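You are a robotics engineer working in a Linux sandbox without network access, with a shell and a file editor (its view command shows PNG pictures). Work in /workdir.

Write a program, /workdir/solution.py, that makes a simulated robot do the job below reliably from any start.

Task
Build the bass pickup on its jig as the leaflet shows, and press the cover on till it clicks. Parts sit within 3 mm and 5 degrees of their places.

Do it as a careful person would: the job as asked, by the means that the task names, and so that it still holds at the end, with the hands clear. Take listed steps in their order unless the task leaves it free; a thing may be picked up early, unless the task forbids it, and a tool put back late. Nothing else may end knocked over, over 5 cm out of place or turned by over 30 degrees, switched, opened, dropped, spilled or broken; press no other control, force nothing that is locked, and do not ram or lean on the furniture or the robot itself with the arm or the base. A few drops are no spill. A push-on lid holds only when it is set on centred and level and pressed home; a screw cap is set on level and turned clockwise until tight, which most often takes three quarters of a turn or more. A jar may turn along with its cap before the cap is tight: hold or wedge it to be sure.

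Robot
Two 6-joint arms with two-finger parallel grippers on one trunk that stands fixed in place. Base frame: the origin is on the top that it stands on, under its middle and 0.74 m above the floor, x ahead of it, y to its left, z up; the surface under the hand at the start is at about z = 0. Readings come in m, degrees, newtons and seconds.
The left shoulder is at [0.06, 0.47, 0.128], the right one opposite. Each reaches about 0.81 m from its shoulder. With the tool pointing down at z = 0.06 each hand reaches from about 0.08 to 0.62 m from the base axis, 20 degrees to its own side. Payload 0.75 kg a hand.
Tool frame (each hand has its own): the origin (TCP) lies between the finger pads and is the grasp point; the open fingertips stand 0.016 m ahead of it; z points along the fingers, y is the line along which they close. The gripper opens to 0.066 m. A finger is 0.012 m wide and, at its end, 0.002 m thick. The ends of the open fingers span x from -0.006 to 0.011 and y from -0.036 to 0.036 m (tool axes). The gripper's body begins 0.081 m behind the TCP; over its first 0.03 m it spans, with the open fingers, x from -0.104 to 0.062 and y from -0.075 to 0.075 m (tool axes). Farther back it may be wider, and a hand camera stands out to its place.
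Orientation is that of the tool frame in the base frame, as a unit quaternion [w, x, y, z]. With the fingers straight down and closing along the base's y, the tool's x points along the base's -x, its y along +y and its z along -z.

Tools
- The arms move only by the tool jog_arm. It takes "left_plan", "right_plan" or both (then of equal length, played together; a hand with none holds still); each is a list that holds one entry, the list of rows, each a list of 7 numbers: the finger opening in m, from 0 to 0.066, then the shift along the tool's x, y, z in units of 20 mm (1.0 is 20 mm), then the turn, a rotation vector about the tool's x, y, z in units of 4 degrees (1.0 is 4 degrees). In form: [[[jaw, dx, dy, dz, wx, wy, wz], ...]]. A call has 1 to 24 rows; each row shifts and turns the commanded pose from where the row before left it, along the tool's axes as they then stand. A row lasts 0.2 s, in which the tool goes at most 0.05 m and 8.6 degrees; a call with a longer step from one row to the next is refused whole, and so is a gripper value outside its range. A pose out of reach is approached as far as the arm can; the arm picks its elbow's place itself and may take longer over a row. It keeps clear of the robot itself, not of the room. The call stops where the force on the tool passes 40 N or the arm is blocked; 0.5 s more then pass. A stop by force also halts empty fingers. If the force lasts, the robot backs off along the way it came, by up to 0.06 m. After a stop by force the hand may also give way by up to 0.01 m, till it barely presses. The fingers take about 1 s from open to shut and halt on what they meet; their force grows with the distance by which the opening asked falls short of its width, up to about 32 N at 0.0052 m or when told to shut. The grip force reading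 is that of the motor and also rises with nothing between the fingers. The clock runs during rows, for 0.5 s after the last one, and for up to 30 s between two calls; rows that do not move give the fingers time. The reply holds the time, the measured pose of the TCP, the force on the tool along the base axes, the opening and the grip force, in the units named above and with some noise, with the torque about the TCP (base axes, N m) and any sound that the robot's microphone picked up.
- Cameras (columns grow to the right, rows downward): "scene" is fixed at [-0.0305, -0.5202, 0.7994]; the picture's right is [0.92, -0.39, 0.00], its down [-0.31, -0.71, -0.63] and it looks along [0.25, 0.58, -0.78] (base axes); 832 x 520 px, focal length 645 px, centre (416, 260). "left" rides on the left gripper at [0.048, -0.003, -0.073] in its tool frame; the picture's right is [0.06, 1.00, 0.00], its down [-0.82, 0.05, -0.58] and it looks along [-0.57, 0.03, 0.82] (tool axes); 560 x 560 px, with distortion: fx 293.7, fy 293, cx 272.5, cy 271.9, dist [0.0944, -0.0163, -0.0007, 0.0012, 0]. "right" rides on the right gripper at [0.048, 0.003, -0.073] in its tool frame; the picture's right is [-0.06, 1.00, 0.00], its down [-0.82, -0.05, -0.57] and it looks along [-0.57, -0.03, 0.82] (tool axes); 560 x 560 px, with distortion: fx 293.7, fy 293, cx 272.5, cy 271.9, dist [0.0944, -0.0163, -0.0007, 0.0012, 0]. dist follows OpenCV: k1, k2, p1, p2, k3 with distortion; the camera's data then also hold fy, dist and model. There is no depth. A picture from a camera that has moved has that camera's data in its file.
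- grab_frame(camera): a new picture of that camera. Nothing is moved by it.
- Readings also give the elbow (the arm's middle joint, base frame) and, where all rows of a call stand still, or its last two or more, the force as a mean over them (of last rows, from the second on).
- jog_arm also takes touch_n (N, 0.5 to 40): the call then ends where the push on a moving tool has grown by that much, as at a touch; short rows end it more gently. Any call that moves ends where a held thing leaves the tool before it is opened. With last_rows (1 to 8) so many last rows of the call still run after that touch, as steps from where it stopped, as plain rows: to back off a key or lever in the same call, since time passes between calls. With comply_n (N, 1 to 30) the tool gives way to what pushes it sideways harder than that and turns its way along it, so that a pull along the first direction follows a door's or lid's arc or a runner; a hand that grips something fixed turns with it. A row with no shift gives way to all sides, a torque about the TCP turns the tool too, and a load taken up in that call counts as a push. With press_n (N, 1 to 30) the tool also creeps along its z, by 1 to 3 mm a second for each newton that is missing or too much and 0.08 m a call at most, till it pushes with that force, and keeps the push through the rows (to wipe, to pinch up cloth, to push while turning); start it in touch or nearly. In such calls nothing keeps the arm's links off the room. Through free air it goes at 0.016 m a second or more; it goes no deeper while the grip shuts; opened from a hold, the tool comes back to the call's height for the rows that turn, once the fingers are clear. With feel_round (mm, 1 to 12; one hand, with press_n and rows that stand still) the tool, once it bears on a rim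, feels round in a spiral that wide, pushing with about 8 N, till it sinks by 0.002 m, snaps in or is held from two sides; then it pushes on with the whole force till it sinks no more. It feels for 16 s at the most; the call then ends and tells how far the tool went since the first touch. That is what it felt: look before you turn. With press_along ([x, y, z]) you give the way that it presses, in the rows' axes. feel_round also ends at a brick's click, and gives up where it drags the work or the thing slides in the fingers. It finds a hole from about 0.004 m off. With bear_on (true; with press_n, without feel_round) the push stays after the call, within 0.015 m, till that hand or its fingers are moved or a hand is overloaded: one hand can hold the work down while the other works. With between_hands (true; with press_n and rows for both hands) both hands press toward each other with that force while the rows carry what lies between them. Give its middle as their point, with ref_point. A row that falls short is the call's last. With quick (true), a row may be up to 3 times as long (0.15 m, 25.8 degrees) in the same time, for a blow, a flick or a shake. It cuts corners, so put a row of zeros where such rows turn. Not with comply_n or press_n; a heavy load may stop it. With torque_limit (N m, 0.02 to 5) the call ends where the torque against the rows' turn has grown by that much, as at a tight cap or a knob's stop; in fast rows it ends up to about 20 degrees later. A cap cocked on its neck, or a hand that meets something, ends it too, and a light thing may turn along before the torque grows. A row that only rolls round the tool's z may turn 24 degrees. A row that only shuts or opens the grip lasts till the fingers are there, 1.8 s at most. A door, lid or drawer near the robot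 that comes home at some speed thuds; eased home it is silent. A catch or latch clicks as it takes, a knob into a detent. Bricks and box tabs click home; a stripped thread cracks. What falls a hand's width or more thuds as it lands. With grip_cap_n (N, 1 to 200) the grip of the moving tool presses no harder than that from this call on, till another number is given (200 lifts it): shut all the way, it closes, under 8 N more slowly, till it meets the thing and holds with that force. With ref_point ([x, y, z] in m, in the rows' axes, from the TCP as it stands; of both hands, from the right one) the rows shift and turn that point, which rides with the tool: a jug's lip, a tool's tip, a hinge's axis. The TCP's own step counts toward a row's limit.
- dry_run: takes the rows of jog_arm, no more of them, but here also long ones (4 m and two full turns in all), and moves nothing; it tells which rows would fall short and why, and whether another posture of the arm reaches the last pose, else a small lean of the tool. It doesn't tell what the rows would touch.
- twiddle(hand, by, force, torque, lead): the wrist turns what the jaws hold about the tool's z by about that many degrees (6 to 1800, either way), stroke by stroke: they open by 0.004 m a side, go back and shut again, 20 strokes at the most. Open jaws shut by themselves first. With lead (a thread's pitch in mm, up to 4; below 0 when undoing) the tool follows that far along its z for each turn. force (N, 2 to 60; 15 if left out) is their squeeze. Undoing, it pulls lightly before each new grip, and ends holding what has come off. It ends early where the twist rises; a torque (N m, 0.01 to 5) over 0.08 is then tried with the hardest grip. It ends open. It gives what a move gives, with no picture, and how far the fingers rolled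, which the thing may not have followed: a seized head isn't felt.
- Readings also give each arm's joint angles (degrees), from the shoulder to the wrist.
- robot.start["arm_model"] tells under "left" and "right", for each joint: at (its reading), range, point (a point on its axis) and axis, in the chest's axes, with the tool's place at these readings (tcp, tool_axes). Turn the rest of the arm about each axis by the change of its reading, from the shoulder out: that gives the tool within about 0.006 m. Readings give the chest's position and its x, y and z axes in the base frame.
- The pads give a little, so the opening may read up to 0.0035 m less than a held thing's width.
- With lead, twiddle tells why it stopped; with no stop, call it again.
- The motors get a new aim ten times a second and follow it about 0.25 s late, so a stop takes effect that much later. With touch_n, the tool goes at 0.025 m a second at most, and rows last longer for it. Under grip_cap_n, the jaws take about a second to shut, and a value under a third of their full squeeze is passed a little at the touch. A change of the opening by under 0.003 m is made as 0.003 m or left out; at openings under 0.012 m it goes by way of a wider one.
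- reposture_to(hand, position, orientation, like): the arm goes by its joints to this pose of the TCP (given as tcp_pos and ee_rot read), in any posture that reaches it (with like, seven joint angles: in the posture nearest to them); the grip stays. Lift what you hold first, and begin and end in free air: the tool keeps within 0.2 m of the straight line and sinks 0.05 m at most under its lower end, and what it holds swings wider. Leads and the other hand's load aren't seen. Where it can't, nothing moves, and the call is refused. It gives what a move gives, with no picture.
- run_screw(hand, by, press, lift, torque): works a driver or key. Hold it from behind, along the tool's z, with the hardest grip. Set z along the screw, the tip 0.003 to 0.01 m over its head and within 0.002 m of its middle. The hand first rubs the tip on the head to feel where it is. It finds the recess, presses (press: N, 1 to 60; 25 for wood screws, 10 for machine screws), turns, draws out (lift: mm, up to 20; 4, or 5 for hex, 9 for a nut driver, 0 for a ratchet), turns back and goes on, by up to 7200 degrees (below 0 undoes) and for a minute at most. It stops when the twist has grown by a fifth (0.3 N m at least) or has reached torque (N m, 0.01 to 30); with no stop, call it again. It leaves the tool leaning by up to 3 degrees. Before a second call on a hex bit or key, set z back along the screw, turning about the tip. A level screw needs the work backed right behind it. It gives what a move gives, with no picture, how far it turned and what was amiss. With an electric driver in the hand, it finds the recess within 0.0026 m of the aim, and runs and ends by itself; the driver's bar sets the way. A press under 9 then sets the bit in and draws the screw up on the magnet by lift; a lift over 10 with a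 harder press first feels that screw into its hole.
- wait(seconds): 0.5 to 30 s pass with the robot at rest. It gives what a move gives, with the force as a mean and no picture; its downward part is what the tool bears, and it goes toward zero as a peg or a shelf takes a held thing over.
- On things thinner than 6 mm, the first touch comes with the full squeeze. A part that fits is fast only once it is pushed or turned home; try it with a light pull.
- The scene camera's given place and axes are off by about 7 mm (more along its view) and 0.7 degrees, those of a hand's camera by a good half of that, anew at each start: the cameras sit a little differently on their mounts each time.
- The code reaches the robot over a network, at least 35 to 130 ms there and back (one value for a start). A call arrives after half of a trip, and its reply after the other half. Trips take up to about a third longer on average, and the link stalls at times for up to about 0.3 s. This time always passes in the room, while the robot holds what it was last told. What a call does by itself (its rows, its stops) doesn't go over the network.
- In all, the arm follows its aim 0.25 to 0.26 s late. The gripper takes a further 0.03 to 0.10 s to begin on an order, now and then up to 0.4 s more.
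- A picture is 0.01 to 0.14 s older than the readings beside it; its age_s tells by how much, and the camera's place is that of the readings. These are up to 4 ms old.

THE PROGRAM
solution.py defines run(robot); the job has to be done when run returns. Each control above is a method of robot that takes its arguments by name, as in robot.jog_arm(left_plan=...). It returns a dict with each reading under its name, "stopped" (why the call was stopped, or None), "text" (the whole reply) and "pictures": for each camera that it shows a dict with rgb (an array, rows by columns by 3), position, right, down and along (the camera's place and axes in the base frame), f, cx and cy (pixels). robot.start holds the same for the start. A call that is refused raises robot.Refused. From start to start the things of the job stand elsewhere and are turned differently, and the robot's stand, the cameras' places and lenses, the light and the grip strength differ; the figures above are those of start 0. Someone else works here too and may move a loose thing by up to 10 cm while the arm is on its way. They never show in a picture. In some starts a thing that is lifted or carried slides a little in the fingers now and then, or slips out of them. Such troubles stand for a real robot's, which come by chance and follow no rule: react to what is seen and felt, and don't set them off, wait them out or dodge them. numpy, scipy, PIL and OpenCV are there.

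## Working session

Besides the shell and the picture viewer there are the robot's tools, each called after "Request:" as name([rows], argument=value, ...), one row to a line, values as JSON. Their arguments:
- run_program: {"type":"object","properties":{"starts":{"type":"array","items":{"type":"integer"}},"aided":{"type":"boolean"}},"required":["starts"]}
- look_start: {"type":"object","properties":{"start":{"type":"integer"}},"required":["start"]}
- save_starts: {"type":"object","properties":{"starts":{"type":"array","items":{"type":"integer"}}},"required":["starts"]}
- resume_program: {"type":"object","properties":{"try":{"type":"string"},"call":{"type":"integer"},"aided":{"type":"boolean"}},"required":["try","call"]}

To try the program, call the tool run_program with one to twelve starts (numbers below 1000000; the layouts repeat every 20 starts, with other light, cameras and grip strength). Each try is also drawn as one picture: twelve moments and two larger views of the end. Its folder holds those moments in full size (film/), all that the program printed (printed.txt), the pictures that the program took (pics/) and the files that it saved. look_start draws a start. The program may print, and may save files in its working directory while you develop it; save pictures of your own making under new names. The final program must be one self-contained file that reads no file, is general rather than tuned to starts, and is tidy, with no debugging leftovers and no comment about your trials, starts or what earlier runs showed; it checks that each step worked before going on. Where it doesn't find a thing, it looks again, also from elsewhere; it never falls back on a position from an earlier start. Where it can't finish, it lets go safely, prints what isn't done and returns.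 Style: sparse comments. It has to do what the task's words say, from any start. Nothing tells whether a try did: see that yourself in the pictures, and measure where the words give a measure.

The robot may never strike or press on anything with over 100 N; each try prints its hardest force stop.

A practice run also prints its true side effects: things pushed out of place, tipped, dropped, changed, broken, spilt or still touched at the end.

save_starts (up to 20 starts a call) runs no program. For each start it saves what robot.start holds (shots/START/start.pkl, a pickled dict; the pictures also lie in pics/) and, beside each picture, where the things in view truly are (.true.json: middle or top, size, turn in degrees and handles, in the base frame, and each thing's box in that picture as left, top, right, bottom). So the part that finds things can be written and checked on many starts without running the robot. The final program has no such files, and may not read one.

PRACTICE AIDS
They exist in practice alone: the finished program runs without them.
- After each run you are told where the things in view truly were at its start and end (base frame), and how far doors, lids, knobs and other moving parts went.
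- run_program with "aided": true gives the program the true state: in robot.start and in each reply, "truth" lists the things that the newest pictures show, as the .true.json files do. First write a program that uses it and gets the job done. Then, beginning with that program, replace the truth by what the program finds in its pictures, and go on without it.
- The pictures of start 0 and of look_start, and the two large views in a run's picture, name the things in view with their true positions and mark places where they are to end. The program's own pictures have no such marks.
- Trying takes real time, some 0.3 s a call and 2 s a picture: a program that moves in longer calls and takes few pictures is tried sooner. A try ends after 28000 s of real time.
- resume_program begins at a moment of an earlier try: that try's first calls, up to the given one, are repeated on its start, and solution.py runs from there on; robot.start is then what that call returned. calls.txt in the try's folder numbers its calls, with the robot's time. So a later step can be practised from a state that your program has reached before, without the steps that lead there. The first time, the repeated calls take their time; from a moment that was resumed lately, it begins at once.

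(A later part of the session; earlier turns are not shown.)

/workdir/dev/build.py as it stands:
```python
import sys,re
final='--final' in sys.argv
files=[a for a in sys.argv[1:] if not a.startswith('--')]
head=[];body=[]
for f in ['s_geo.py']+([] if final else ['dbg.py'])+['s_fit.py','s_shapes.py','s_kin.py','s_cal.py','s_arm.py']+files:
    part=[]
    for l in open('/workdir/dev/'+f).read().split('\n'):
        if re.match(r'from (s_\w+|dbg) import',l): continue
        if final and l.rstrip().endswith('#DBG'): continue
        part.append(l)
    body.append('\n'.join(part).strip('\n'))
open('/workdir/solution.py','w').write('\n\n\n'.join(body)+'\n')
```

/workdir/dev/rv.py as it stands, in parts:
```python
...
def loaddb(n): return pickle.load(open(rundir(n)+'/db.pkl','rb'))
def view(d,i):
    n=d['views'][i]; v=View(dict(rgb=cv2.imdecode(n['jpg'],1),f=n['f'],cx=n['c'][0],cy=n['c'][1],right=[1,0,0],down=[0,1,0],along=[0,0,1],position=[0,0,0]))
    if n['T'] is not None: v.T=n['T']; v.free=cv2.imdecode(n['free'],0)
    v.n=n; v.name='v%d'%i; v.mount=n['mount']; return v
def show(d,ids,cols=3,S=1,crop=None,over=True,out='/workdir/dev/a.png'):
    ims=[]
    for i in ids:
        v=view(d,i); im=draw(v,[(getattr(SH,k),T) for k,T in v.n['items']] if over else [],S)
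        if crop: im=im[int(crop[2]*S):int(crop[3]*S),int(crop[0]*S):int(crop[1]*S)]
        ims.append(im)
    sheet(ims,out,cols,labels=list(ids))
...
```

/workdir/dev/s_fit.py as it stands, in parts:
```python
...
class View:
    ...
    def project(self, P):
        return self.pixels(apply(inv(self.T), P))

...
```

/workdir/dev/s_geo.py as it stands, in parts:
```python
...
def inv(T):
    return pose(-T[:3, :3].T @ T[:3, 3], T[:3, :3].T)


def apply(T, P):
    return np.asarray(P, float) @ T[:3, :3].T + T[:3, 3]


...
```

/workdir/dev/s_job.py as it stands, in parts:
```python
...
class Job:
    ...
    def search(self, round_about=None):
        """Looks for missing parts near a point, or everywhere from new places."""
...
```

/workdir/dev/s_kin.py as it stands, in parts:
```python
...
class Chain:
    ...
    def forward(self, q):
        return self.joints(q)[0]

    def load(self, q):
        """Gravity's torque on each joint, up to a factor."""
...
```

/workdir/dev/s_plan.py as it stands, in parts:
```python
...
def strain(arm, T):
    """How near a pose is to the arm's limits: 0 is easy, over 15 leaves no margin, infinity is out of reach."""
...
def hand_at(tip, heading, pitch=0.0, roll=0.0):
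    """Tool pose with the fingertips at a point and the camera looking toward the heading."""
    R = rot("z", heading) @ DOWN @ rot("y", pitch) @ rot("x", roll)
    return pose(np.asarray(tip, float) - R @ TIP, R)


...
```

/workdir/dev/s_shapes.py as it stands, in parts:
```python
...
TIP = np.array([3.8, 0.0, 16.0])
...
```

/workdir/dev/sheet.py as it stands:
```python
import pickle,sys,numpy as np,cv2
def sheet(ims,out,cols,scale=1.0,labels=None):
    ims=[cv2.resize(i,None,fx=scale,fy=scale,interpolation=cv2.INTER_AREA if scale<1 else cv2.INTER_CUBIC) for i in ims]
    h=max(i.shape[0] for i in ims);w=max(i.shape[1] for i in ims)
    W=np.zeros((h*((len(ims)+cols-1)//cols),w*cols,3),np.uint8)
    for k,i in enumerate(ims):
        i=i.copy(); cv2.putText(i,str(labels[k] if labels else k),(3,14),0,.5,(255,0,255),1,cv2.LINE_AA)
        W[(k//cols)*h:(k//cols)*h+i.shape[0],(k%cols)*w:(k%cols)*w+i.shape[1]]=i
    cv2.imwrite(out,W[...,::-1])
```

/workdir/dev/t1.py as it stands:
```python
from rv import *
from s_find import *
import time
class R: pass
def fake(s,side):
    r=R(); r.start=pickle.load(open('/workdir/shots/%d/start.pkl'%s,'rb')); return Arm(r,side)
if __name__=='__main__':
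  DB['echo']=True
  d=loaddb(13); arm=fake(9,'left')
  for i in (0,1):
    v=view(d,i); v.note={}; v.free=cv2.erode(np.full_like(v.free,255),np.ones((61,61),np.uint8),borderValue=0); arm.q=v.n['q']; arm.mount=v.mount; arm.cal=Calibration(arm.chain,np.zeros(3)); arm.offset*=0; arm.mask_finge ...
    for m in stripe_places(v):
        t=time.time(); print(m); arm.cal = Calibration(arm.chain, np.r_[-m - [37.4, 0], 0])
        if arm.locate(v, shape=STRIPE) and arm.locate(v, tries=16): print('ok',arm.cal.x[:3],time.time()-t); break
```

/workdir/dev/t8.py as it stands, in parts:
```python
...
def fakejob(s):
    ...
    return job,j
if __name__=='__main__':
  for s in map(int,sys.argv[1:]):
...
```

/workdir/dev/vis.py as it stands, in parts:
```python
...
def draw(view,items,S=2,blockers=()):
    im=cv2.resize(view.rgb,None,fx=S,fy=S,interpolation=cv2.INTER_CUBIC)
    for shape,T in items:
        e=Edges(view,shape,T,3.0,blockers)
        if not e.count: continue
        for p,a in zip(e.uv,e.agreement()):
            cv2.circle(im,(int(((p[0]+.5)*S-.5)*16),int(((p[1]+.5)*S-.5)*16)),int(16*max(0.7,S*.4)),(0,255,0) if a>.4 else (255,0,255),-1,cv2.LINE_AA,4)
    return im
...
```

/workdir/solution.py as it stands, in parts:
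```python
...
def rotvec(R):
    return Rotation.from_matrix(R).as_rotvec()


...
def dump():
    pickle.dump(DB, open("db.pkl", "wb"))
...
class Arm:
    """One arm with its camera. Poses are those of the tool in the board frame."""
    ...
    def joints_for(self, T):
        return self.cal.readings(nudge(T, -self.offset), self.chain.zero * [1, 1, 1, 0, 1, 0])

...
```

```bash
cd /workdir/dev; ./lg 26_70 207 295 "  look\|settle" | cut -c1-100; ./lg 26_70 407 450 "  look\|settle\|  see" | cut -c1-100;  grep -h "STOP" ../runs/026_start85/dbg.txt | head -2 | cut -c1-500
```

```text
 210.9   see coil 0.99 232 [-0.16  0.09 -0.37 -0.01  0.01 -0.06]
 213.6   see coil 0.98 232 [-0.07  0.53 -0.69 -0.01  0.02 -0.07]
 217.9   grip coil 20.50 [ 1.12 -0.04 -0.44]
 217.9   held coil 0.97 0.97 204 [-0.04 -0.03 -0.34  0.15 -0.19 -0.08]
 224.7   held coil 0.86 0.86 204 [ 0.02 -0.03 -0.03  0.24  0.07  0.02]
 225.9   held coil 0.90 0.90 204 [-0.   -0.01 -0.04  0.15 -0.09 -0.  ]
 225.9   bearer 0.81 55 [ 0.18 -0.14  0.03  0.01  0.    0.09]
 227.3   lower [-0.62 -0.14  5.19 -0.1  -0.07  0.03] [0. 0.] [-2.4, 7.9, -0.1]
 228.2   lower [-0.43 -0.41  5.17 -0.27 -0.06  0.03] [0. 0.] [-2.0, 2.9, 3.0]
 230.8   lower [ 0.69 -3.01  6.43 -0.52 -0.29  0.03] [0.15 0.14] [2.2, -3.9, 9.7]
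 233.6   lower [-0.7   0.15  4.9  -0.09  0.09  0.03] [-0.09  1.2 ] [2.1, -2.3, 9.3]
 234.8   lower [-0.62  0.16  4.99 -0.1  -0.07  0.03] [-0.09  1.2 ] [1.3, -1.2, 4.0]
 237.9   lower [ 0.72 -1.24  6.5  -0.61 -0.36 -0.13] [0.13 1.14] [0.7, -0.4, 4.6]
 241.5   lower [-0.41 -0.04  4.94 -0.35 -0.14  0.19] [-0.13  1.58] [1.3, -2.0, 6.7]
 242.3   lower [-0.41 -0.04  4.94 -0.35 -0.14  0.19] [-0.13  1.58] [0.7, 0.5, 6.9]
 245.4   lower [ 0.3  -0.64  6.39 -0.61 -0.36  0.2 ] [0.02 1.59] [-0.6, 1.6, 4.4]
 245.4   held coil 0.90 0.90 204 [ 0.12 -0.02 -0.19  0.08  0.36  0.  ]
 245.4   before release False [ 0.3  -0.26  6.54 -0.15 -0.35  0.15] [6.64 6.44]
 248.6   held coil 0.91 0.91 204 [ 0.09 -0.02 -0.12  0.18  0.31 -0.02]
 248.6   bearer 0.76 53 [0.11 0.17 0.02 0.01 0.   0.14]
 252.3   lower [-0.04 -1.63  6.49 -0.34 -0.18 -0.02] [0. 0.] [-0.1, -2.6, 10.3]
 255.7   lower [-0.37 -0.6   5.   -0.26 -0.1  -0.01] [0.01 0.57] [1.0, 1.1, 4.7]
 256.4   lower [-0.37 -0.6   5.   -0.26 -0.1  -0.01] [0.01 0.57] [-0.1, 0.5, 5.1]
 259.7   lower [ 0.24 -0.13  5.02 -0.1  -0.11 -0.18] [0.14 0.78] [0.5, -1.3, 4.8]
 262.9   lower [ 0.35 -1.43  6.29 -0.34 -0.18  0.14] [0.06 0.83] [1.0, -3.9, 11.1]
 265.6   lower [-0.42  0.04  5.02 -0.17 -0.03  0.15] [-0.06  1.33] [-1.5, 1.6, 5.8]
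 266.6   lower [-0.35 -0.1   4.9  -0.26 -0.1  -0.26] [-0.06  1.33] [1.8, -5.5, 7.4]
 269.9   lower [ 0.15 -1.3   6.16 -0.51 -0.17 -0.02] [0.06 1.36] [-0.4, -1.5, 7.6]
 269.9   held coil 0.91 0.91 204 [ 0.13 -0.01 -0.18  0.07  0.53 -0.03]
 269.9   before release False [ 0.25 -0.59  6.47 -0.22 -0.3   0.04] [6.62 6.33]
 273.1   held coil 0.91 0.91 204 [ 0.11 -0.02 -0.16  0.16  0.49 -0.03]
 273.1   bearer 0.29 58 [ 0.37 -0.21  0.    0.    0.   -0.  ]
 275.0   lower [ 1.   -1.85  6.46 -0.11 -0.2   0.  ] [0. 0.] [1.5, -2.4, 3.3]
 277.6   lower [-0.22  0.95  4.89  0.15  0.03  0.17] [-0.35  0.65] [-3.1, 7.1, 4.3]
 278.6   lower [-0.2   0.85  4.89  0.14  0.03  0.01] [-0.35  0.65] [-0.1, -0.9, 3.7]
 281.8   lower [ 1.23 -1.85  6.41 -0.36 -0.26  0.01] [-0.28  0.35] [-1.4, 1.3, 4.7]
 284.5   lower [-0.11 -0.02  4.97 -0.02  0.04  0.01] [-0.71  1.  ] [1.0, 0.4, 5.6]
 286.1   lower [-0.14  0.32  5.03 -0.19 -0.11  0.01] [-0.71  1.  ] [1.2, -3.5, 1.8]
 288.9   lower [ 0.4  -1.28  6.14 -0.69 -0.4   0.01] [-0.66  0.88] [1.1, -3.9, 8.7]
 292.1   lower [ 0.6  -1.01  6.22 -0.27 -0.19  0.01] [-0.8   1.33] [-1.9, 3.5, 5.1]
 292.1   held coil 0.91 0.91 203 [ 0.17 -0.04 -0.33  0.17  0.75 -0.08]
 292.1   before release False [ 0.33 -1.15  6.53 -0.09 -0.19  0.  ] [6.6  6.47]
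 407.4   inspect coil 0.36 425 [-2.28 -0.02 -9.63 -1.92  2.78 -0.15] [0.36 0.19 0.25]
 407.4 STOCK [('cover', [19, -294, 19], '', 0.82), ('pole', [-112, -170, 10], '', 0.73), ('pole', [-
 407.4 PLAN 3 coil [70.53 76.28 19.8 ] left 2.81 to [11.53  0.   37.65] hold [  5.5   -5.5  -89.88]
 421.3   grip coil 20.50 [0.93 0.64 0.77]
 421.3   held coil 0.96 0.96 185 [ 0.09  0.02  0.01  0.11 -0.02  0.27]
 426.3   held coil 0.84 0.84 185 [ 0.05  0.01 -0.06  0.03  0.25  0.05]
 427.6   held coil 0.85 0.85 185 [ 0.12  0.04 -0.15 -0.21  0.5  -0.03]
 427.6   bearer 0.26 12 [ 0.37 -0.21  0.    0.    0.   -0.  ]
 431.6   lower [ 0.43 -0.65  6.5  -0.25 -0.2  -0.15] [0. 0.] [2.4, -7.2, 9.5]
 432.4   lower [ 0.54 -0.62  6.44 -0.42 -0.18 -0.23] [0. 0.] [2.3, -5.1, 11.5]
 434.8   lower [-0.54 -2.29  6.41 -0.56 -0.01 -0.15] [-0.19  0.22] [1.8, -5.4, 8.5]
 438.1   lower [-0.57  1.18  3.54 -0.16  0.04 -0.21] [-0.    1.02] [0.6, -0.8, 4.0]
 438.1   held coil 0.84 0.84 185 [ 0.22  0.05 -0.25 -0.25  0.95 -0.14]
 438.1   before release True [-0.53  1.64  3.83  0.26  0.03 -0.06] [3.66 4.  ]
 443.2   inspect coil 0.89 232 [ 0.27  0.73  0.55  0.06 -0.7   0.2 ] [0.89 0.89 0.89]
 443.2 PLAN 4 pole [  18.5  -118.56   23.32] right 0.53 to [ 11.53 -28.5   32.9 ] hold [ 0.  0. 60.]
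 147.3 STOP left stopped in row 5 (left hand): the held thing left the tool; the commanded pose is now the measured one []
 549.0 STOP right None ["row 11 (row 11: the arm would meet the robot's body; short by 0.009 m and 1.0 degrees)"]
```

```bash
cd /workdir/dev; grep -l dry_run *.py; grep -h -A3 "dry_run" x*.py | head -20; python - <<'E'
from rv import *
from t8 import fakejob
d=loaddb('26_85'); job,j=fakejob(5); a=job.arms[1]
for m in d['moves']:
    if 543<m['t']<560: T=a.chain.forward(m['q']); print(round(m['t'],1),np.degrees(m['q']),apply(T,TIP),T[:3,2],T[:3,0], apply(T,a.chain.wrist))
print(np.degrees(a.chain.range), a.chain.points)
E
./lg 26_87 470 512 | cut -c1-110; ./lg 26_84 150 300 "  look\|settle\|  held\|inspect" | cut -c1-130; grep STOCK ../runs/026_start84/dbg.txt | tail -1 | grep -o "('coil[^)]*)"
```

```text
dbg.py
546.2 [  9.7  -16.78 103.92   1.92  92.51   0.1 ] [ 322.6  -418.    231.71] [ 0.    0.03 -1.  ] [-0.99 -0.17 -0.01] [ 326.22 -424.7   447.34]
549.0 [ 33.1  -36.55 151.83  10.24  60.29  36.14] [ 170.77 -355.31   64.02] [-0.01  0.17 -0.98] [-0.99  0.13  0.04] [ 177.67 -393.48  276.27]
551.0 [ 32.87 -39.63 147.02   9.44  67.26  37.29] [ 174.41 -354.52   95.19] [ 0.    0.18 -0.98] [-0.99  0.13  0.02] [ 178.26 -393.76  307.32]
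552.0 [ 32.88 -39.61 146.97   9.44  67.29  37.31] [ 174.51 -354.42   95.39] [ 0.    0.18 -0.98] [-0.99  0.13  0.02] [ 178.36 -393.66  307.52]
553.5 [ 32.93 -39.77 146.7    9.37  67.45  37.42] [ 175.28 -354.     97.18] [ 0.    0.18 -0.98] [-0.99  0.13  0.02] [ 178.24 -393.6   309.26]
554.3 [ 32.78 -39.67 146.67   9.19  67.55  37.23] [ 175.67 -354.97   96.96] [ 0.    0.18 -0.98] [-0.99  0.13  0.02] [ 178.73 -393.72  309.2 ]
555.7 [ 32.79 -34.28 151.91  10.47  58.63  35.06] [ 173.92 -354.12   57.84] [-0.02  0.17 -0.99] [-0.99  0.13  0.04] [ 182.74 -391.1   270.23]
557.0 [ 32.78 -34.35 152.11  10.53  58.34  34.99] [ 173.86 -354.09   57.13] [-0.02  0.17 -0.99] [-0.99  0.13  0.04] [ 182.22 -391.47  269.47]
557.8 [ 32.88 -34.26 152.46  10.56  57.65  34.87] [ 174.02 -353.87   55.32] [-0.02  0.17 -0.98] [-0.99  0.12  0.04] [ 181.53 -391.61  267.63]
559.7 [ 32.55 -38.65 146.44   9.28  67.02  37.21] [ 178.21 -353.87   95.48] [ 0.    0.18 -0.98] [-0.99  0.14  0.02] [ 182.05 -392.27  307.76]
[[-175.  175.]
 [-104.   70.]
 [   2.  178.]
 [-175.  175.]
 [-105.  126.]
 [-175.  175.]] [[  60.  -470.2   80. ]
 [  60.  -470.2  128. ]
 [  50.6 -474.1  433.7]
 [ 230.4 -398.9  478.7]
 [ 320.3 -361.2  501.2]
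 [ 318.6 -362.   396.5]]
 471.0   see pole 0.58 32 [ 0.78 -0.16  0.03 -0.01 -0.01 -3.97]
 474.1   see pole 0.68 33 [ 3.21  0.48  0.09 -0.01 -0.02 -3.57]
 480.8   grip pole 8.00 [0.98 0.26 0.66]
 480.8   held pole 0.33 0.33 82 [-0.7   0.21  0.    0.92 -0.25  0.63]
 491.1   held pole 0.70 0.70 82 [-1.12 -0.21 -0.02  0.1   1.8   0.05]
 492.4   held pole 0.70 0.70 82 [-1.21 -0.21  0.15  0.18  1.41  0.11]
 494.6   lower [ 0.15 -0.37  3.61  0.31 -0.19 -0.03] [0. 0.] [-3.6, -2.5, 7.5]
 497.6   lower [ 2.2   0.39  3.92  0.56 -0.23 -0.42] [-0.05  0.13] [-1.6, -2.7, 9.4]
 500.4   lower [-0.14  0.13  3.91  0.35 -0.33 -0.09] [-0.82 -0.01] [-1.2, -2.5, 9.5]
 503.6   lower [ 1.25 -0.13  3.68  0.36 -0.68  0.13] [-0.77 -0.05] [0.7, -1.8, 9.1]
 506.5   lower [-0.59 -0.3   3.65  0.34 -0.62 -0.02] [-1.21 -0.01] [-0.9, -2.2, 10.2]
 509.3   lower [ 1.56 -0.43  3.5   0.4  -0.66 -0.15] [-1.    0.09] [1.6, -1.2, 7.7]
 509.3   held pole 0.68 0.68 82 [-1.1  -0.11 -0.08  0.68  1.81  0.39]
 509.3   before release False [ 1.67 -0.44  3.74  0.47  0.03 -0.03] [3.74]
 152.0   grip coil 11.30 [-0.04 -0.22 -1.35]
 159.9   lower [ 0.77  0.03  0.81 -0.03  0.21 -0.02] [0. 0.] [1.1, -0.9, 3.8]
 159.9   before release True [ 0.39 -0.79  0.57 -0.09  0.33 -0.03] [0.57]
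 170.2   see coil 0.19 214 [ 1.6  -0.37  0.04 -0.02 -0.02  2.41]
 170.2 TROUBLE the coil is not where it should be
 182.4 STOCK [('cover', [89, -253, 23], '', 0.91), ('pole', [-126, -156, 10], '', 0.81), ('pole', [-96, -249, 10], '', 0.78), ('po
 182.4 PLAN 2 coil [75.33 59.81 24.7 ] left 0.00 to [49.67 96.92 23.9 ] hold [ 69.28  69.28 -69.28]
 194.3   see coil 0.98 118 [ 0.22 -0.15  0.06  0.01 -0.    0.08]
 197.0   see coil 0.97 116 [ 0.07  0.19 -0.1  -0.    0.02 -0.02]
 199.8   grip coil 11.30 [-0.78  0.2   0.12]
 207.7   lower [ 0.12  0.02 -0.03 -0.   -0.06 -0.26] [0. 0.] [0.7, -0.6, 4.2]
 207.7   before release True [ 0.11 -0.05  0.16  0.19  0.14 -0.26] [0.16]
 218.2   see coil 0.17 219 [ 2.18 -1.35 -0.05  0.05  0.03 -2.48]
 218.2 TROUBLE the coil is not where it should be
 230.5 STOCK [('cover', [89, -253, 23], '', 0.91), ('pole', [-126, -156, 10], '', 0.81), ('pole', [-96, -249, 10], '', 0.78), ('po
 230.5 PLAN 2 coil [ 55.04 100.46  24.3 ] left 0.00 to [  9.67 136.93  23.9 ] hold [ 69.28  69.28 -69.28]
 250.2   see coil 0.98 118 [ 0.14 -0.37  0.07 -0.01  0.01  0.2 ]
 253.1   see coil 0.98 116 [-0.14  0.24 -0.06  0.    0.03 -0.  ]
 256.8   grip coil 11.30 [-0.98 -0.15  0.19]
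 263.1   lower [-0.79  0.    0.63  0.23  0.23 -0.17] [0. 0.] [0.3, 0.5, 2.3]
 263.1   before release True [-0.52  0.    0.9   0.19  0.14 -0.11] [0.9]
 272.0   see coil 0.93 232 [-0.52  0.04  0.61 -0.14 -0.18  0.05]
 272.0 PLAN 2 coil [ -0.8  131.6   19.76] left 2.65 to [-11.53   0.    37.65] hold [ -0.   0. -90.]
 274.3   see coil 0.96 232 [ 0.01  0.03  0.18 -0.01 -0.01  0.04]
 277.1   see coil 0.97 232 [ 0.4  -0.4  -0.27  0.06  0.04  0.05]
 281.9   grip coil 20.40 [-0.17  0.19  0.32]
 287.5   bearer 0.75 114 [ 0.95 -0.43 -0.02 -0.01  0.01 -0.19]
 291.1   lower [-0.77  1.05  2.88  0.28 -0.    0.  ] [0. 0.] [-0.1, 2.0, 0.8]
 292.1   lower [-0.39  0.19  0.64  0.12 -0.01  0.09] [0. 0.] [-0.4, -0.5, 4.3]
 292.1   before release True [-0.47  0.11  0.5   0.07  0.01  0.08] [0.46 0.55]
 298.0 TROUBLE a part is out of reach
('coil', [-38, 30, 20], 'lying', 0.94)
('coil', [131, 197, 3], '', 0.7)
('coil', [55, 100, 24], 'lying', 0.7)
```

```bash
cd /workdir/dev; cat > t17.py <<'E'
from rv import *
# crops round a board point: RUN x y z t0 t1 [half px] [zoom]
d=loaddb(sys.argv[1]); P=np.array(list(map(float,sys.argv[2:5]))); lo,hi=map(float,sys.argv[5:7]); h=int(sys.argv[7]) if sys.argv[7:] else 70; S=float(sys.argv[8]) if sys.argv[8:] else 2
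ims=[];lab=[]
for i,n in enumerate(d['views']):
    if lo<=n['t']<=hi and n['T'] is not None:
        v=view(d,i); c=v.project(P)
        if not (0<c[0]<560 and 0<c[1]<560): continue
        im=cv2.copyMakeBorder(draw(v,[],1),h,h,h,h,0); x,y=int(c[0]),int(c[1])
        ims.append(cv2.resize(im[y:y+2*h,x:x+2*h],None,fx=S,fy=S,interpolation=cv2.INTER_CUBIC)); lab.append(i)
sheet(ims[:18],'a.png',min(6,len(ims)),labels=lab[:18])
E
python t17.py 26_84 75 60 24 165 198 70 1.8
```

```text
(no output)
```

View /workdir/dev/a.png

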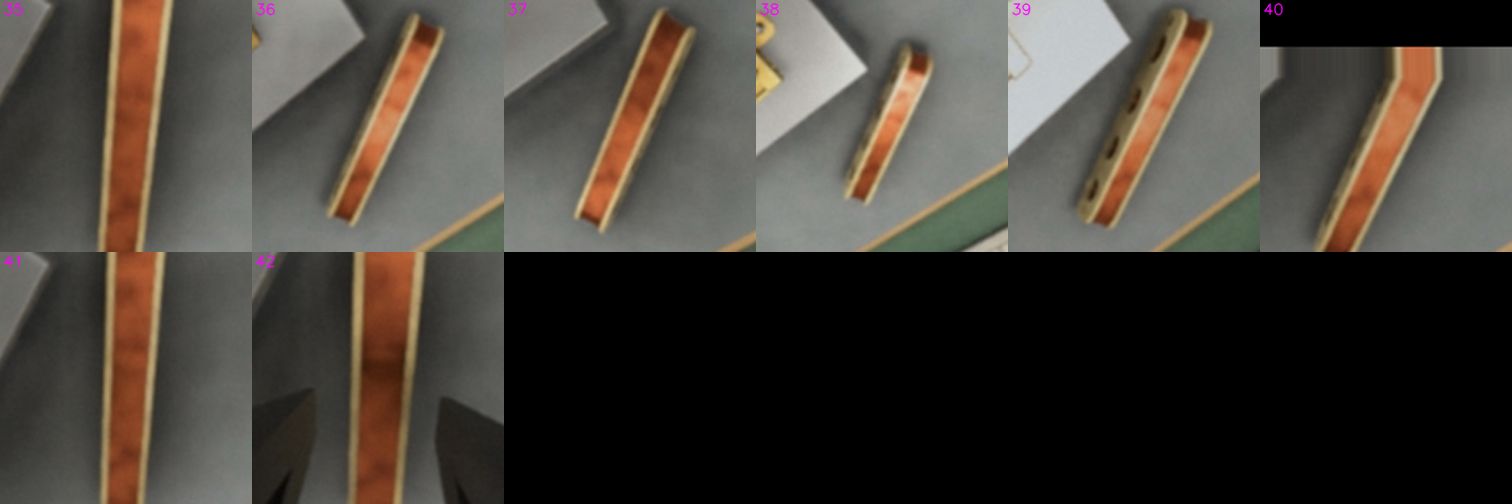

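```bash
cd /workdir/dev; python - <<'E'
from rv import *
d=loaddb('26_87')
ids=[i for i,n in enumerate(d['views']) if 473<n['t']<511 or 640<n['t']<668]
print(ids,[round(d['views'][i]['t']) for i in ids])
show(d,ids[:8],4,1.5,(130,430,90,370))
for i in ids:
    n=d['views'][i]; T=n['T']@inv(n['mount']); print(i,apply(T,TIP),T[:3,2],[(k,apply(X,(0,0,10)),X[:3,2]) for k,X in n['items']])
E
./lg 26_87 640 680 | cut -c1-110
```

```text
[95, 96, 97, 98, 99, 114, 115, 116, 117] [474, 481, 491, 492, 509, 645, 648, 655, 663]
95 [ 160.1  -217.91   16.44] [ 0.54 -0.04 -0.84] [('LYING_POLE', array([ 154.94, -218.23,    4.78]), array([ 0.99, -0.15,  0.  ]))]
96 [ 162.27 -219.61    5.28] [ 0.54 -0.08 -0.84] [('WHOLE_POLE', array([ 155.48, -218.55,    5.2 ]), array([ 0.99, -0.17,  0.  ]))]
97 [ 115.83 -243.18   34.78] [-0.33  0.58 -0.75] [('WHOLE_POLE', array([ 114.67, -241.64,   41.02]), array([ 0.12, -0.2 , -0.97]))]
98 [ 116.03 -242.09   24.01] [-0.32  0.56 -0.76] [('WHOLE_POLE', array([ 114.77, -240.45,   30.04]), array([ 0.13, -0.23, -0.96]))]
99 [ 117.96 -241.93   21.2 ] [-0.31  0.57 -0.76] [('WHOLE_POLE', array([ 116.67, -240.36,   27.48]), array([ 0.13, -0.22, -0.97]))]
114 [ 156.75 -218.46   44.84] [ 0.3  -0.05 -0.95] [('LYING_POLE', array([ 151.52, -217.51,    4.73]), array([ 0.98, -0.2 ,  0.  ]))]
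115 [ 155.79 -216.77   16.44] [ 0.3  -0.07 -0.95] [('LYING_POLE', array([ 152.17, -218.21,    4.78]), array([ 0.98, -0.19, -0.  ]))]
116 [ 156.08 -219.49    8.71] [ 0.31 -0.06 -0.95] [('WHOLE_POLE', array([ 152.81, -219.06,    4.79]), array([ 0.98, -0.22,  0.01]))]
117 [ 158.36 -221.27    5.09] [ 0.3  -0.07 -0.95] [('WHOLE_POLE', array([ 152.54, -219.82,    4.25]), array([ 0.98, -0.22,  0.02]))]
 645.1   see pole 0.65 44 [-2.58  2.07  0.01 -0.   -0.01 -2.27]
 647.9   see pole 0.63 44 [ 0.63 -0.75  0.05  0.01  0.01  0.31]
 655.0   grip pole 8.00 [-1.68 -0.48  4.83]
 655.0   held pole 0.48 0.48 83 [ 0.73  0.03  0.33 -0.68  0.59  1.04]
 662.7   grip pole 8.00 [-2.27 -0.94  0.84]
 662.7   held pole 0.62 0.62 83 [-0.32 -0.06  0.7   0.17  1.37 -0.25]
 672.2   held pole 0.63 0.63 83 [ 1.    0.05  0.49 -0.02 -0.22  0.03]
 673.5   held pole 0.67 0.67 83 [ 1.04  0.25  0.28  0.33 -1.1  -0.47]
 675.3   lower [ 1.06 -0.1   1.46  0.29 -0.52 -0.36] [0. 0.] [-4.6, -2.3, 7.2]
 676.1   lower [ 1.28  0.09  1.48  0.37 -0.57 -0.41] [0. 0.] [-4.5, -2.2, 7.8]
 676.1   held pole 0.58 0.58 83 [ 0.94  0.26  0.81  0.39  1.02 -0.61]
 676.1   before release True [ 1.06  0.32  1.38 -1.32 -1.74 -0.33] [1.38]
```

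View /workdir/dev/a.png

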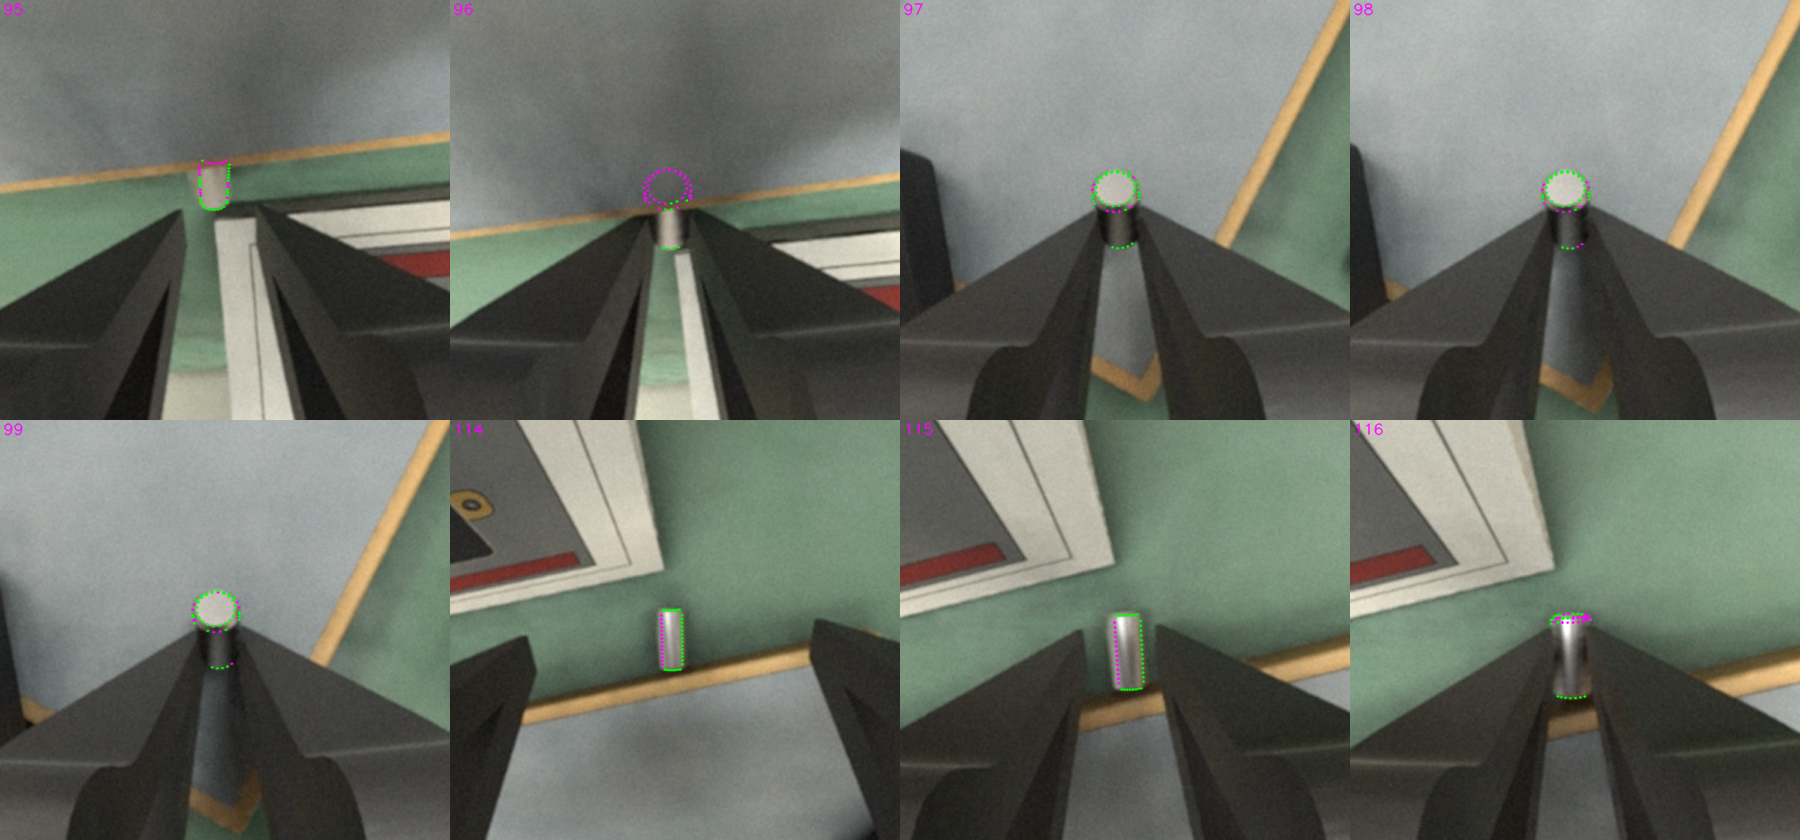

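```bash
cd /workdir/dev; cat > x5.py <<'E'
from s_plan import *
def run(robot):
    arm=Arm(robot,'right'); rng=np.random.default_rng(1); out=[]; T0=arm.chain.forward(arm.q); sh=arm.chain.shoulder
    while len(out)<1400:
        r=rng.uniform(90,300); a=rng.uniform(-10,85); z=rng.uniform(5,130)
        tip=np.r_[sh[:2]+r*np.array([np.cos(np.radians(a)),np.sin(np.radians(a))]),z]
        T=hand_at(tip,a+rng.normal()*70,rng.normal()*18,rng.normal()*10)
        q=arm.joints_for(T)
        if q is None or strain(arm,T)==np.inf and not (np.linalg.norm(apply(T,arm.chain.wrist)-sh)<170): continue
        rows=[];last=T0
        for k in range(1,9):
            P=arm.chain.forward(arm.q+(q-arm.q)*k/8); s=inv(last)@P; last=P
            rows.append([0.066 if len(out)%2 else 0.01,*(s[:3,3]/20).tolist(),*(np.degrees(rotvec(s[:3,:3]))/4).tolist()])
        try: t=robot.dry_run(right_plan=[rows])['text']
        except robot.Refused as e: t='REFUSED '+str(e)
        out.append((q,T,rows[0][0],t))
    pickle.dump(out,open('dry.pkl','wb'))
    print(out[0][3][:600])
E
python build.py s_plan.py x5.py; python -m py_compile ../solution.py
```

```text
(no output)
```

Request:
run_program(starts=[85])

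```text
start 85: the program ran to its end; ended at 149 s after 1400 calls; force stops 0; side effects: none; picture: runs/027_start85/film.png
truly, at the start (base frame, m): pickup baseplate middle [0.156, 0.16, 0.027], turned -90.0 degrees; bar magnet middle [0.231, 0.16, 0.023], turned -90.0 degrees; pickup coil middle [0.304, 0.17, 0.019], turned -90.0 degrees; pickup coil middle [0.317, 0.059, 0.019], turned -91.0 degrees; pole piece middle [0.178, -0.142, 0.023], turned -156.0 degrees; pole piece middle [0.124, -0.224, 0.023], turned -34.0 degrees; pole piece middle [0.1, -0.25, 0.01], turned -55.0 degrees; pole piece middle [0.154, -0.288, 0.023], turned -90.0 degrees; pole piece middle [0.127, 0.004, 0.023], turned -30.0 degrees; pole piece middle [0.098, -0.205, 0.01], turned 58.0 degrees; pole piece middle [0.17, 0.053, 0.023], turned 35.0 degrees; pole piece middle [0.276, -0.331, 0.01], turned -14.0 degrees; pickup cover middle [0.169, -0.344, 0.018], turned -13.0 degrees; flannel middle [0.315, 0.383, 0.02], its own corners [[0.31, 0.486, 0.001], [0.249, 0.376, 0.002], [0.32, 0.259, 0.014], [0.385, 0.48, 0.001]], 30% lying open; glue bottle middle [0.586, 0.685, 0.088], turned -70.0 degrees; art brush middle [0.579, -0.66, 0.125], turned 5.0 degrees
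truly, at the end (base frame, m): pickup baseplate middle [0.156, 0.16, 0.027], turned -90.0 degrees; bar magnet middle [0.231, 0.16, 0.023], turned -90.0 degrees; pickup coil middle [0.304, 0.17, 0.019], turned -90.0 degrees; pickup coil middle [0.317, 0.059, 0.019], turned -91.0 degrees; pole piece middle [0.178, -0.142, 0.023], turned -156.0 degrees; pole piece middle [0.124, -0.224, 0.023], turned -34.0 degrees; pole piece middle [0.1, -0.25, 0.01], turned -55.0 degrees; pole piece middle [0.154, -0.288, 0.023], turned -90.0 degrees; pole piece middle [0.127, 0.004, 0.023], turned -30.0 degrees; pole piece middle [0.098, -0.205, 0.01], turned 58.0 degrees; pole piece middle [0.17, 0.053, 0.023], turned 35.0 degrees; pole piece middle [0.276, -0.331, 0.01], turned -14.0 degrees; pickup cover middle [0.169, -0.344, 0.018], turned -13.0 degrees; flannel middle [0.315, 0.383, 0.02], its own corners [[0.31, 0.486, 0.001], [0.249, 0.376, 0.002], [0.32, 0.259, 0.014], [0.385, 0.48, 0.001]], 30% lying open; glue bottle middle [0.586, 0.685, 0.088], turned -70.0 degrees; art brush middle [0.579, -0.66, 0.125], turned 5.0 degrees
every row is in reach
```

```bash
cd /workdir/dev; cat > t18.py <<'E'
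from t8 import *
import re,collections
D=pickle.load(open(glob.glob('/workdir/runs/027_start85/dry.pkl')[0],'rb')); job,j=fakejob(5); a=job.arms[1]; sh=a.chain.shoulder
def last(t):
    m=re.search(r'row 8[^;)]*',t); return m.group(0) if m else ('ok' if 'REFUSED' not in t else 'refused')
c=collections.Counter(re.sub(r'[\d.]+','#',last(x[3]))[:90] for x in D)
bad=np.array([last(x[3])!='ok' for x in D]); Q=np.degrees([x[0] for x in D])
W=np.array([apply(x[1],a.chain.wrist)-sh for x in D]); st=np.linalg.norm(W,axis=1); hr=np.hypot(W[:,0],W[:,1])
if __name__=='__main__':
    print(c); print([x[3] for x in D if last(x[3])!='ok'][0][:700])
    for name,v in (('stretch',st),('hr',hr),('elbow',Q[:,2])):
        e=np.percentile(v,np.arange(0,101,10)); print(name,[(int(l),round(bad[(v>=l)&(v<=h)].mean(),2)) for l,h in zip(e,e[1:])])
    im=np.full((600,1200,3),255,np.uint8)
    for k in range(len(D)):
        col=(0,0,255) if bad[k] else (0,160,0)
        cv2.circle(im,(int(hr[k]*1.4),int(560-W[k,2]*2)),2,col,-1); cv2.circle(im,(int(600+(Q[k,2]-80)*6),int(560-Q[k,4]*4)),2,col,-1)
    cv2.imwrite('a.png',im)
E
sed -i '1a import glob' t18.py; python t18.py | sed 's/np.float64//g'
```

```text
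Counter({'ok': 1216, "row # (row #: the arm would meet the robot's body": 184})
right hand would fall short: row 8 (row 8: the arm would meet the robot's body; short by 0.014 m and 1.0 degrees; no clear posture reaches the last pose from here)
stretch [(51, (0.42)), (166, (0.49)), (195, (0.24)), (215, (0.11)), (235, (0.03)), (253, (0.01)), (273, (0.0)), (293, (0.0)), (314, (0.0)), (344, (0.0))]
hr [(12, (0.37)), (93, (0.35)), (129, (0.26)), (155, (0.24)), (180, (0.06)), (202, (0.01)), (227, (0.01)), (249, (0.01)), (274, (0.0)), (308, (0.0))]
elbow [(89, (0.0)), (121, (0.0)), (128, (0.0)), (133, (0.0)), (137, (0.01)), (141, (0.03)), (145, (0.11)), (149, (0.24)), (153, (0.49)), (159, (0.42))]
```

View /workdir/dev/a.png

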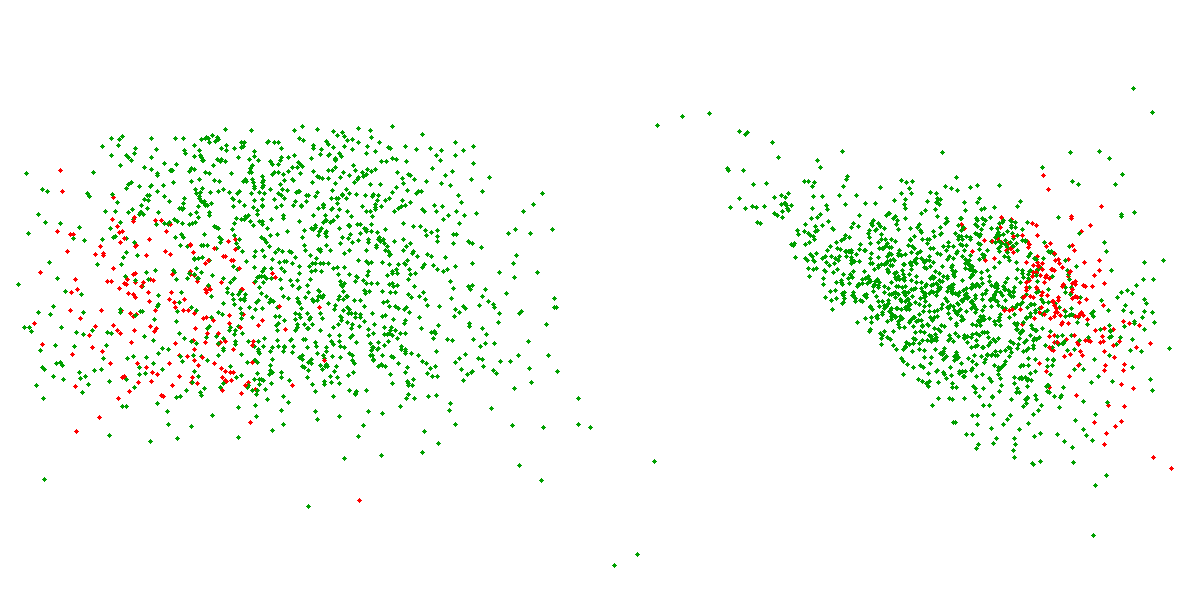

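```bash
cd /workdir/dev; cat > t19.py <<'E'
from t18 import *
from scipy.optimize import minimize
Ts=np.array([x[1] for x in D]); 
def dist(p,K):
    S=p[4:].reshape(K,4); P=np.vstack([S[:,:3],S[:,:3]*[1,-1,1]]); r=np.r_[S[:,3],S[:,3]]
    X=np.einsum('nij,kj->nki',Ts[:,:3,:3],P)+Ts[:,None,:3,3]-np.r_[sh[:2]+[p[2],p[3]]*np.array([1,0]),0]
    dz=X[...,2]-np.clip(X[...,2],p[0],p[1])
    return (np.sqrt(X[...,0]**2+X[...,1]**2+dz**2)-r).min(1)
for K,init in ((1,[-70,30,-100,80]),(2,[-80,30,-100,70,45,45,-95,70]),(3,[-80,30,-100,70,45,45,-95,70,0,20,-20,60])):
    p=np.r_[0,150,0,0,init].astype(float)
    for s in (10,5,3):
        f=lambda p:np.logaddexp(0,np.where(bad,1,-1)*dist(p,K)/s).sum()+1e-4*((p[4:]-init)**2).sum()
        p=minimize(f,p,method='Powell').x
    d=dist(p,K); print(K,np.round(p),'miss',(bad&(d>0)).sum(),'false',(~bad&(d<0)).sum(),'worst bad',np.sort(d[bad])[-6:],'worst ok',np.sort(d[~bad])[:6], 'ok<10',(d[~bad]<10).sum())
E
python t19.py
```

```text
1 [  0. 106.  67.   0.  20.  56. -54.  61.] miss 82 false 78 worst bad [ 51.39  51.42  54.67  58.67  70.2  124.16] worst ok [-51.32 -49.94 -48.59 -38.94 -38.77 -36.98] ok<10 130
2 [  0. 113.  63.   0. -49.  56. -54.  53.  46.  56. -50.  46.] miss 79 false 78 worst bad [32.3  34.67 40.35 40.5  45.2  77.44] worst ok [-42.18 -40.62 -29.2  -26.53 -25.06 -24.01] ok<10 152
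3 [-46. 140.  58.   0. -47.  58. -74.  50.  48.  64. -92.  46.  16.   3.  62.  41.] miss 76 false 73 worst bad [35.71 37.95 39.84 43.09 47.01 69.59] worst ok [-39.56 -37.97 -35.16 -29.21 -28.68 -28.43] ok<10 151
```

```bash
cd /workdir/dev; python - <<'E'
from t18 import *
c=collections.Counter(re.sub(r'\d\.\d+|\d+\.\d','#',x[3])[:150] for x in D)
for k,v in c.most_common(12): print(v,k)
E
sed -i "s/^bad=np.array(\[last(x\[3\])!='ok' for x in D\])/bad=np.array(['every row' not in x[3] for x in D])/" t18.py; python t19.py
```

```text
1139 every row is in reach
184 right hand would fall short: row 8 (row 8: the arm would meet the robot's body; short by # m and # degrees; no clear posture reaches the last pose fro
59 right hand would fall short: row 7, 8 (row 7: the arm would meet the robot's body; short by # m and # degrees; no clear posture reaches the last pose 
13 right hand would fall short: row 6, 7, 8 (row 6: the arm would meet the robot's body; short by # m and # degrees; no clear posture reaches the last po
5 right hand would fall short: row 5, 6, 7, 8 (row 5: the arm would meet the robot's body; short by # m and # degrees; no clear posture reaches the last
1 [  0. 406.   2.   0.  -0. -18. -38. 118.] miss 74 false 78 worst bad [39.4  40.37 40.96 41.   43.09 72.32] worst ok [-40.99 -37.99 -37.96 -36.69 -35.8  -34.03] ok<10 99
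2 [  0.  42.   2.   0.  -4.  34. -64. 152.  17.  17.  -5. 111.] miss 24 false 20 worst bad [11.21 11.68 11.97 15.94 23.82 34.42] worst ok [-8.53 -7.41 -6.84 -6.41 -6.2  -5.77] ok<10 74
3 [ -9.  42.   6.   0.  -4.  35. -53. 144. 124.  53. -63.  46.  43.  15.  16.  77.] miss 23 false 18 worst bad [ 8.3   9.29 10.43 19.45 19.88 33.5 ] worst ok [-7.37 -7.33 -7.2  -6.43 -5.5  -4.68] ok<10 76
```

```bash
cd /workdir/dev; cat > t19.py <<'E'
from t18 import *
from scipy.optimize import minimize
Ts=np.array([x[1] for x in D]); jaw=np.array([x[2] for x in D])
def dist(p,K):
    S=p[3:].reshape(K,4); P=np.vstack([S[:,:3],S[:,:3]*[1,-1,1]]); r=np.r_[S[:,3],S[:,3]]
    X=np.einsum('nij,kj->nki',Ts[:,:3,:3],P)+Ts[:,None,:3,3]-np.r_[sh[:2],0]
    h=X[...,0]**2+X[...,1]**2
    return np.minimum(np.sqrt(h+(X[...,2]-p[0])**2)-r,np.sqrt(h+(X[...,2]-p[1])**2)-r+p[2]).min(1)
rng=np.random.default_rng(0); res=[]
for K,init in [(2,[-4,34,-64,152,5,17,-5,111])]*4+[(3,[-4,34,-64,152,5,17,-5,111,0,0,-130,140])]*6:
    p=np.r_[40,140,40,init]+rng.normal(size=3+4*K)*12
    for s in (8,4,2):
        f=lambda p:np.logaddexp(0,np.where(bad,1,-1)*dist(p,K)/s).sum()+2e-4*((p[3:]-init)**2).sum()
        p=minimize(f,p,method='L-BFGS-B',options=dict(eps=1e-3)).x
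    d=dist(p,K); print(K,np.round(p).astype(int),(bad&(d>0)).sum(),(~bad&(d<0)).sum(),np.sort(d[bad])[-3:],np.sort(d[~bad])[:3])
print((bad&(d>0)&(jaw>.05)).sum(),(~bad&(d<0)&(jaw>.05)).sum())
E
python t19.py
```

```text
2 [ 32 185  90  -4  31 -64 160  16  21   1 113] 24 21 [13.18 20.41 33.44] [-9.98 -7.96 -7.68]
2 [ 37 115  63  -3  35 -66 156   5  11  -9 127] 24 20 [14.45 22.2  33.56] [-8.86 -8.53 -7.23]
2 [ 38 131  74  -3  34 -66 156   9  13  -8 123] 23 21 [14.27 21.55 33.45] [-8.87 -8.4  -7.4 ]
2 [ 33 185  90  -4  31 -65 160  17  22   2 111] 25 21 [13.39 19.96 33.25] [-9.98 -8.18 -7.55]
3 [  30  169   83   -4   26  -51  159    5   17   -5  111    0    0 -130  140] 28 23 [16.6  27.7  33.73] [-11.58 -10.75 -10.16]
3 [  39  115   63   -4   34  -64  155   16   15   -4  115   -1    5 -123  136] 24 20 [15.89 22.73 33.79] [-8.36 -7.52 -7.31]
3 [  33  186   90   -4   31  -64  160   16   21    0  113    0   -2 -133  143] 25 21 [13.31 20.01 33.29] [-9.97 -7.87 -7.57]
3 [  30  161   81   -3   26  -51  159    5   17   -5  111    0    0 -130  140] 28 23 [16.57 27.77 33.75] [-11.61 -10.77 -10.14]
3 [  37  113   63    1   39  -57  148    7   11  -13  128  -33    9 -132  166] 22 22 [13.62 15.27 35.93] [-7.96 -7.15 -5.89]
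3 [  30  148   76    0   29  -46  153   -3   19   -8  105  -34    9 -130  168] 28 25 [ 9.38 15.36 35.32] [-11.96 -11.59  -9.43]
15 14
```

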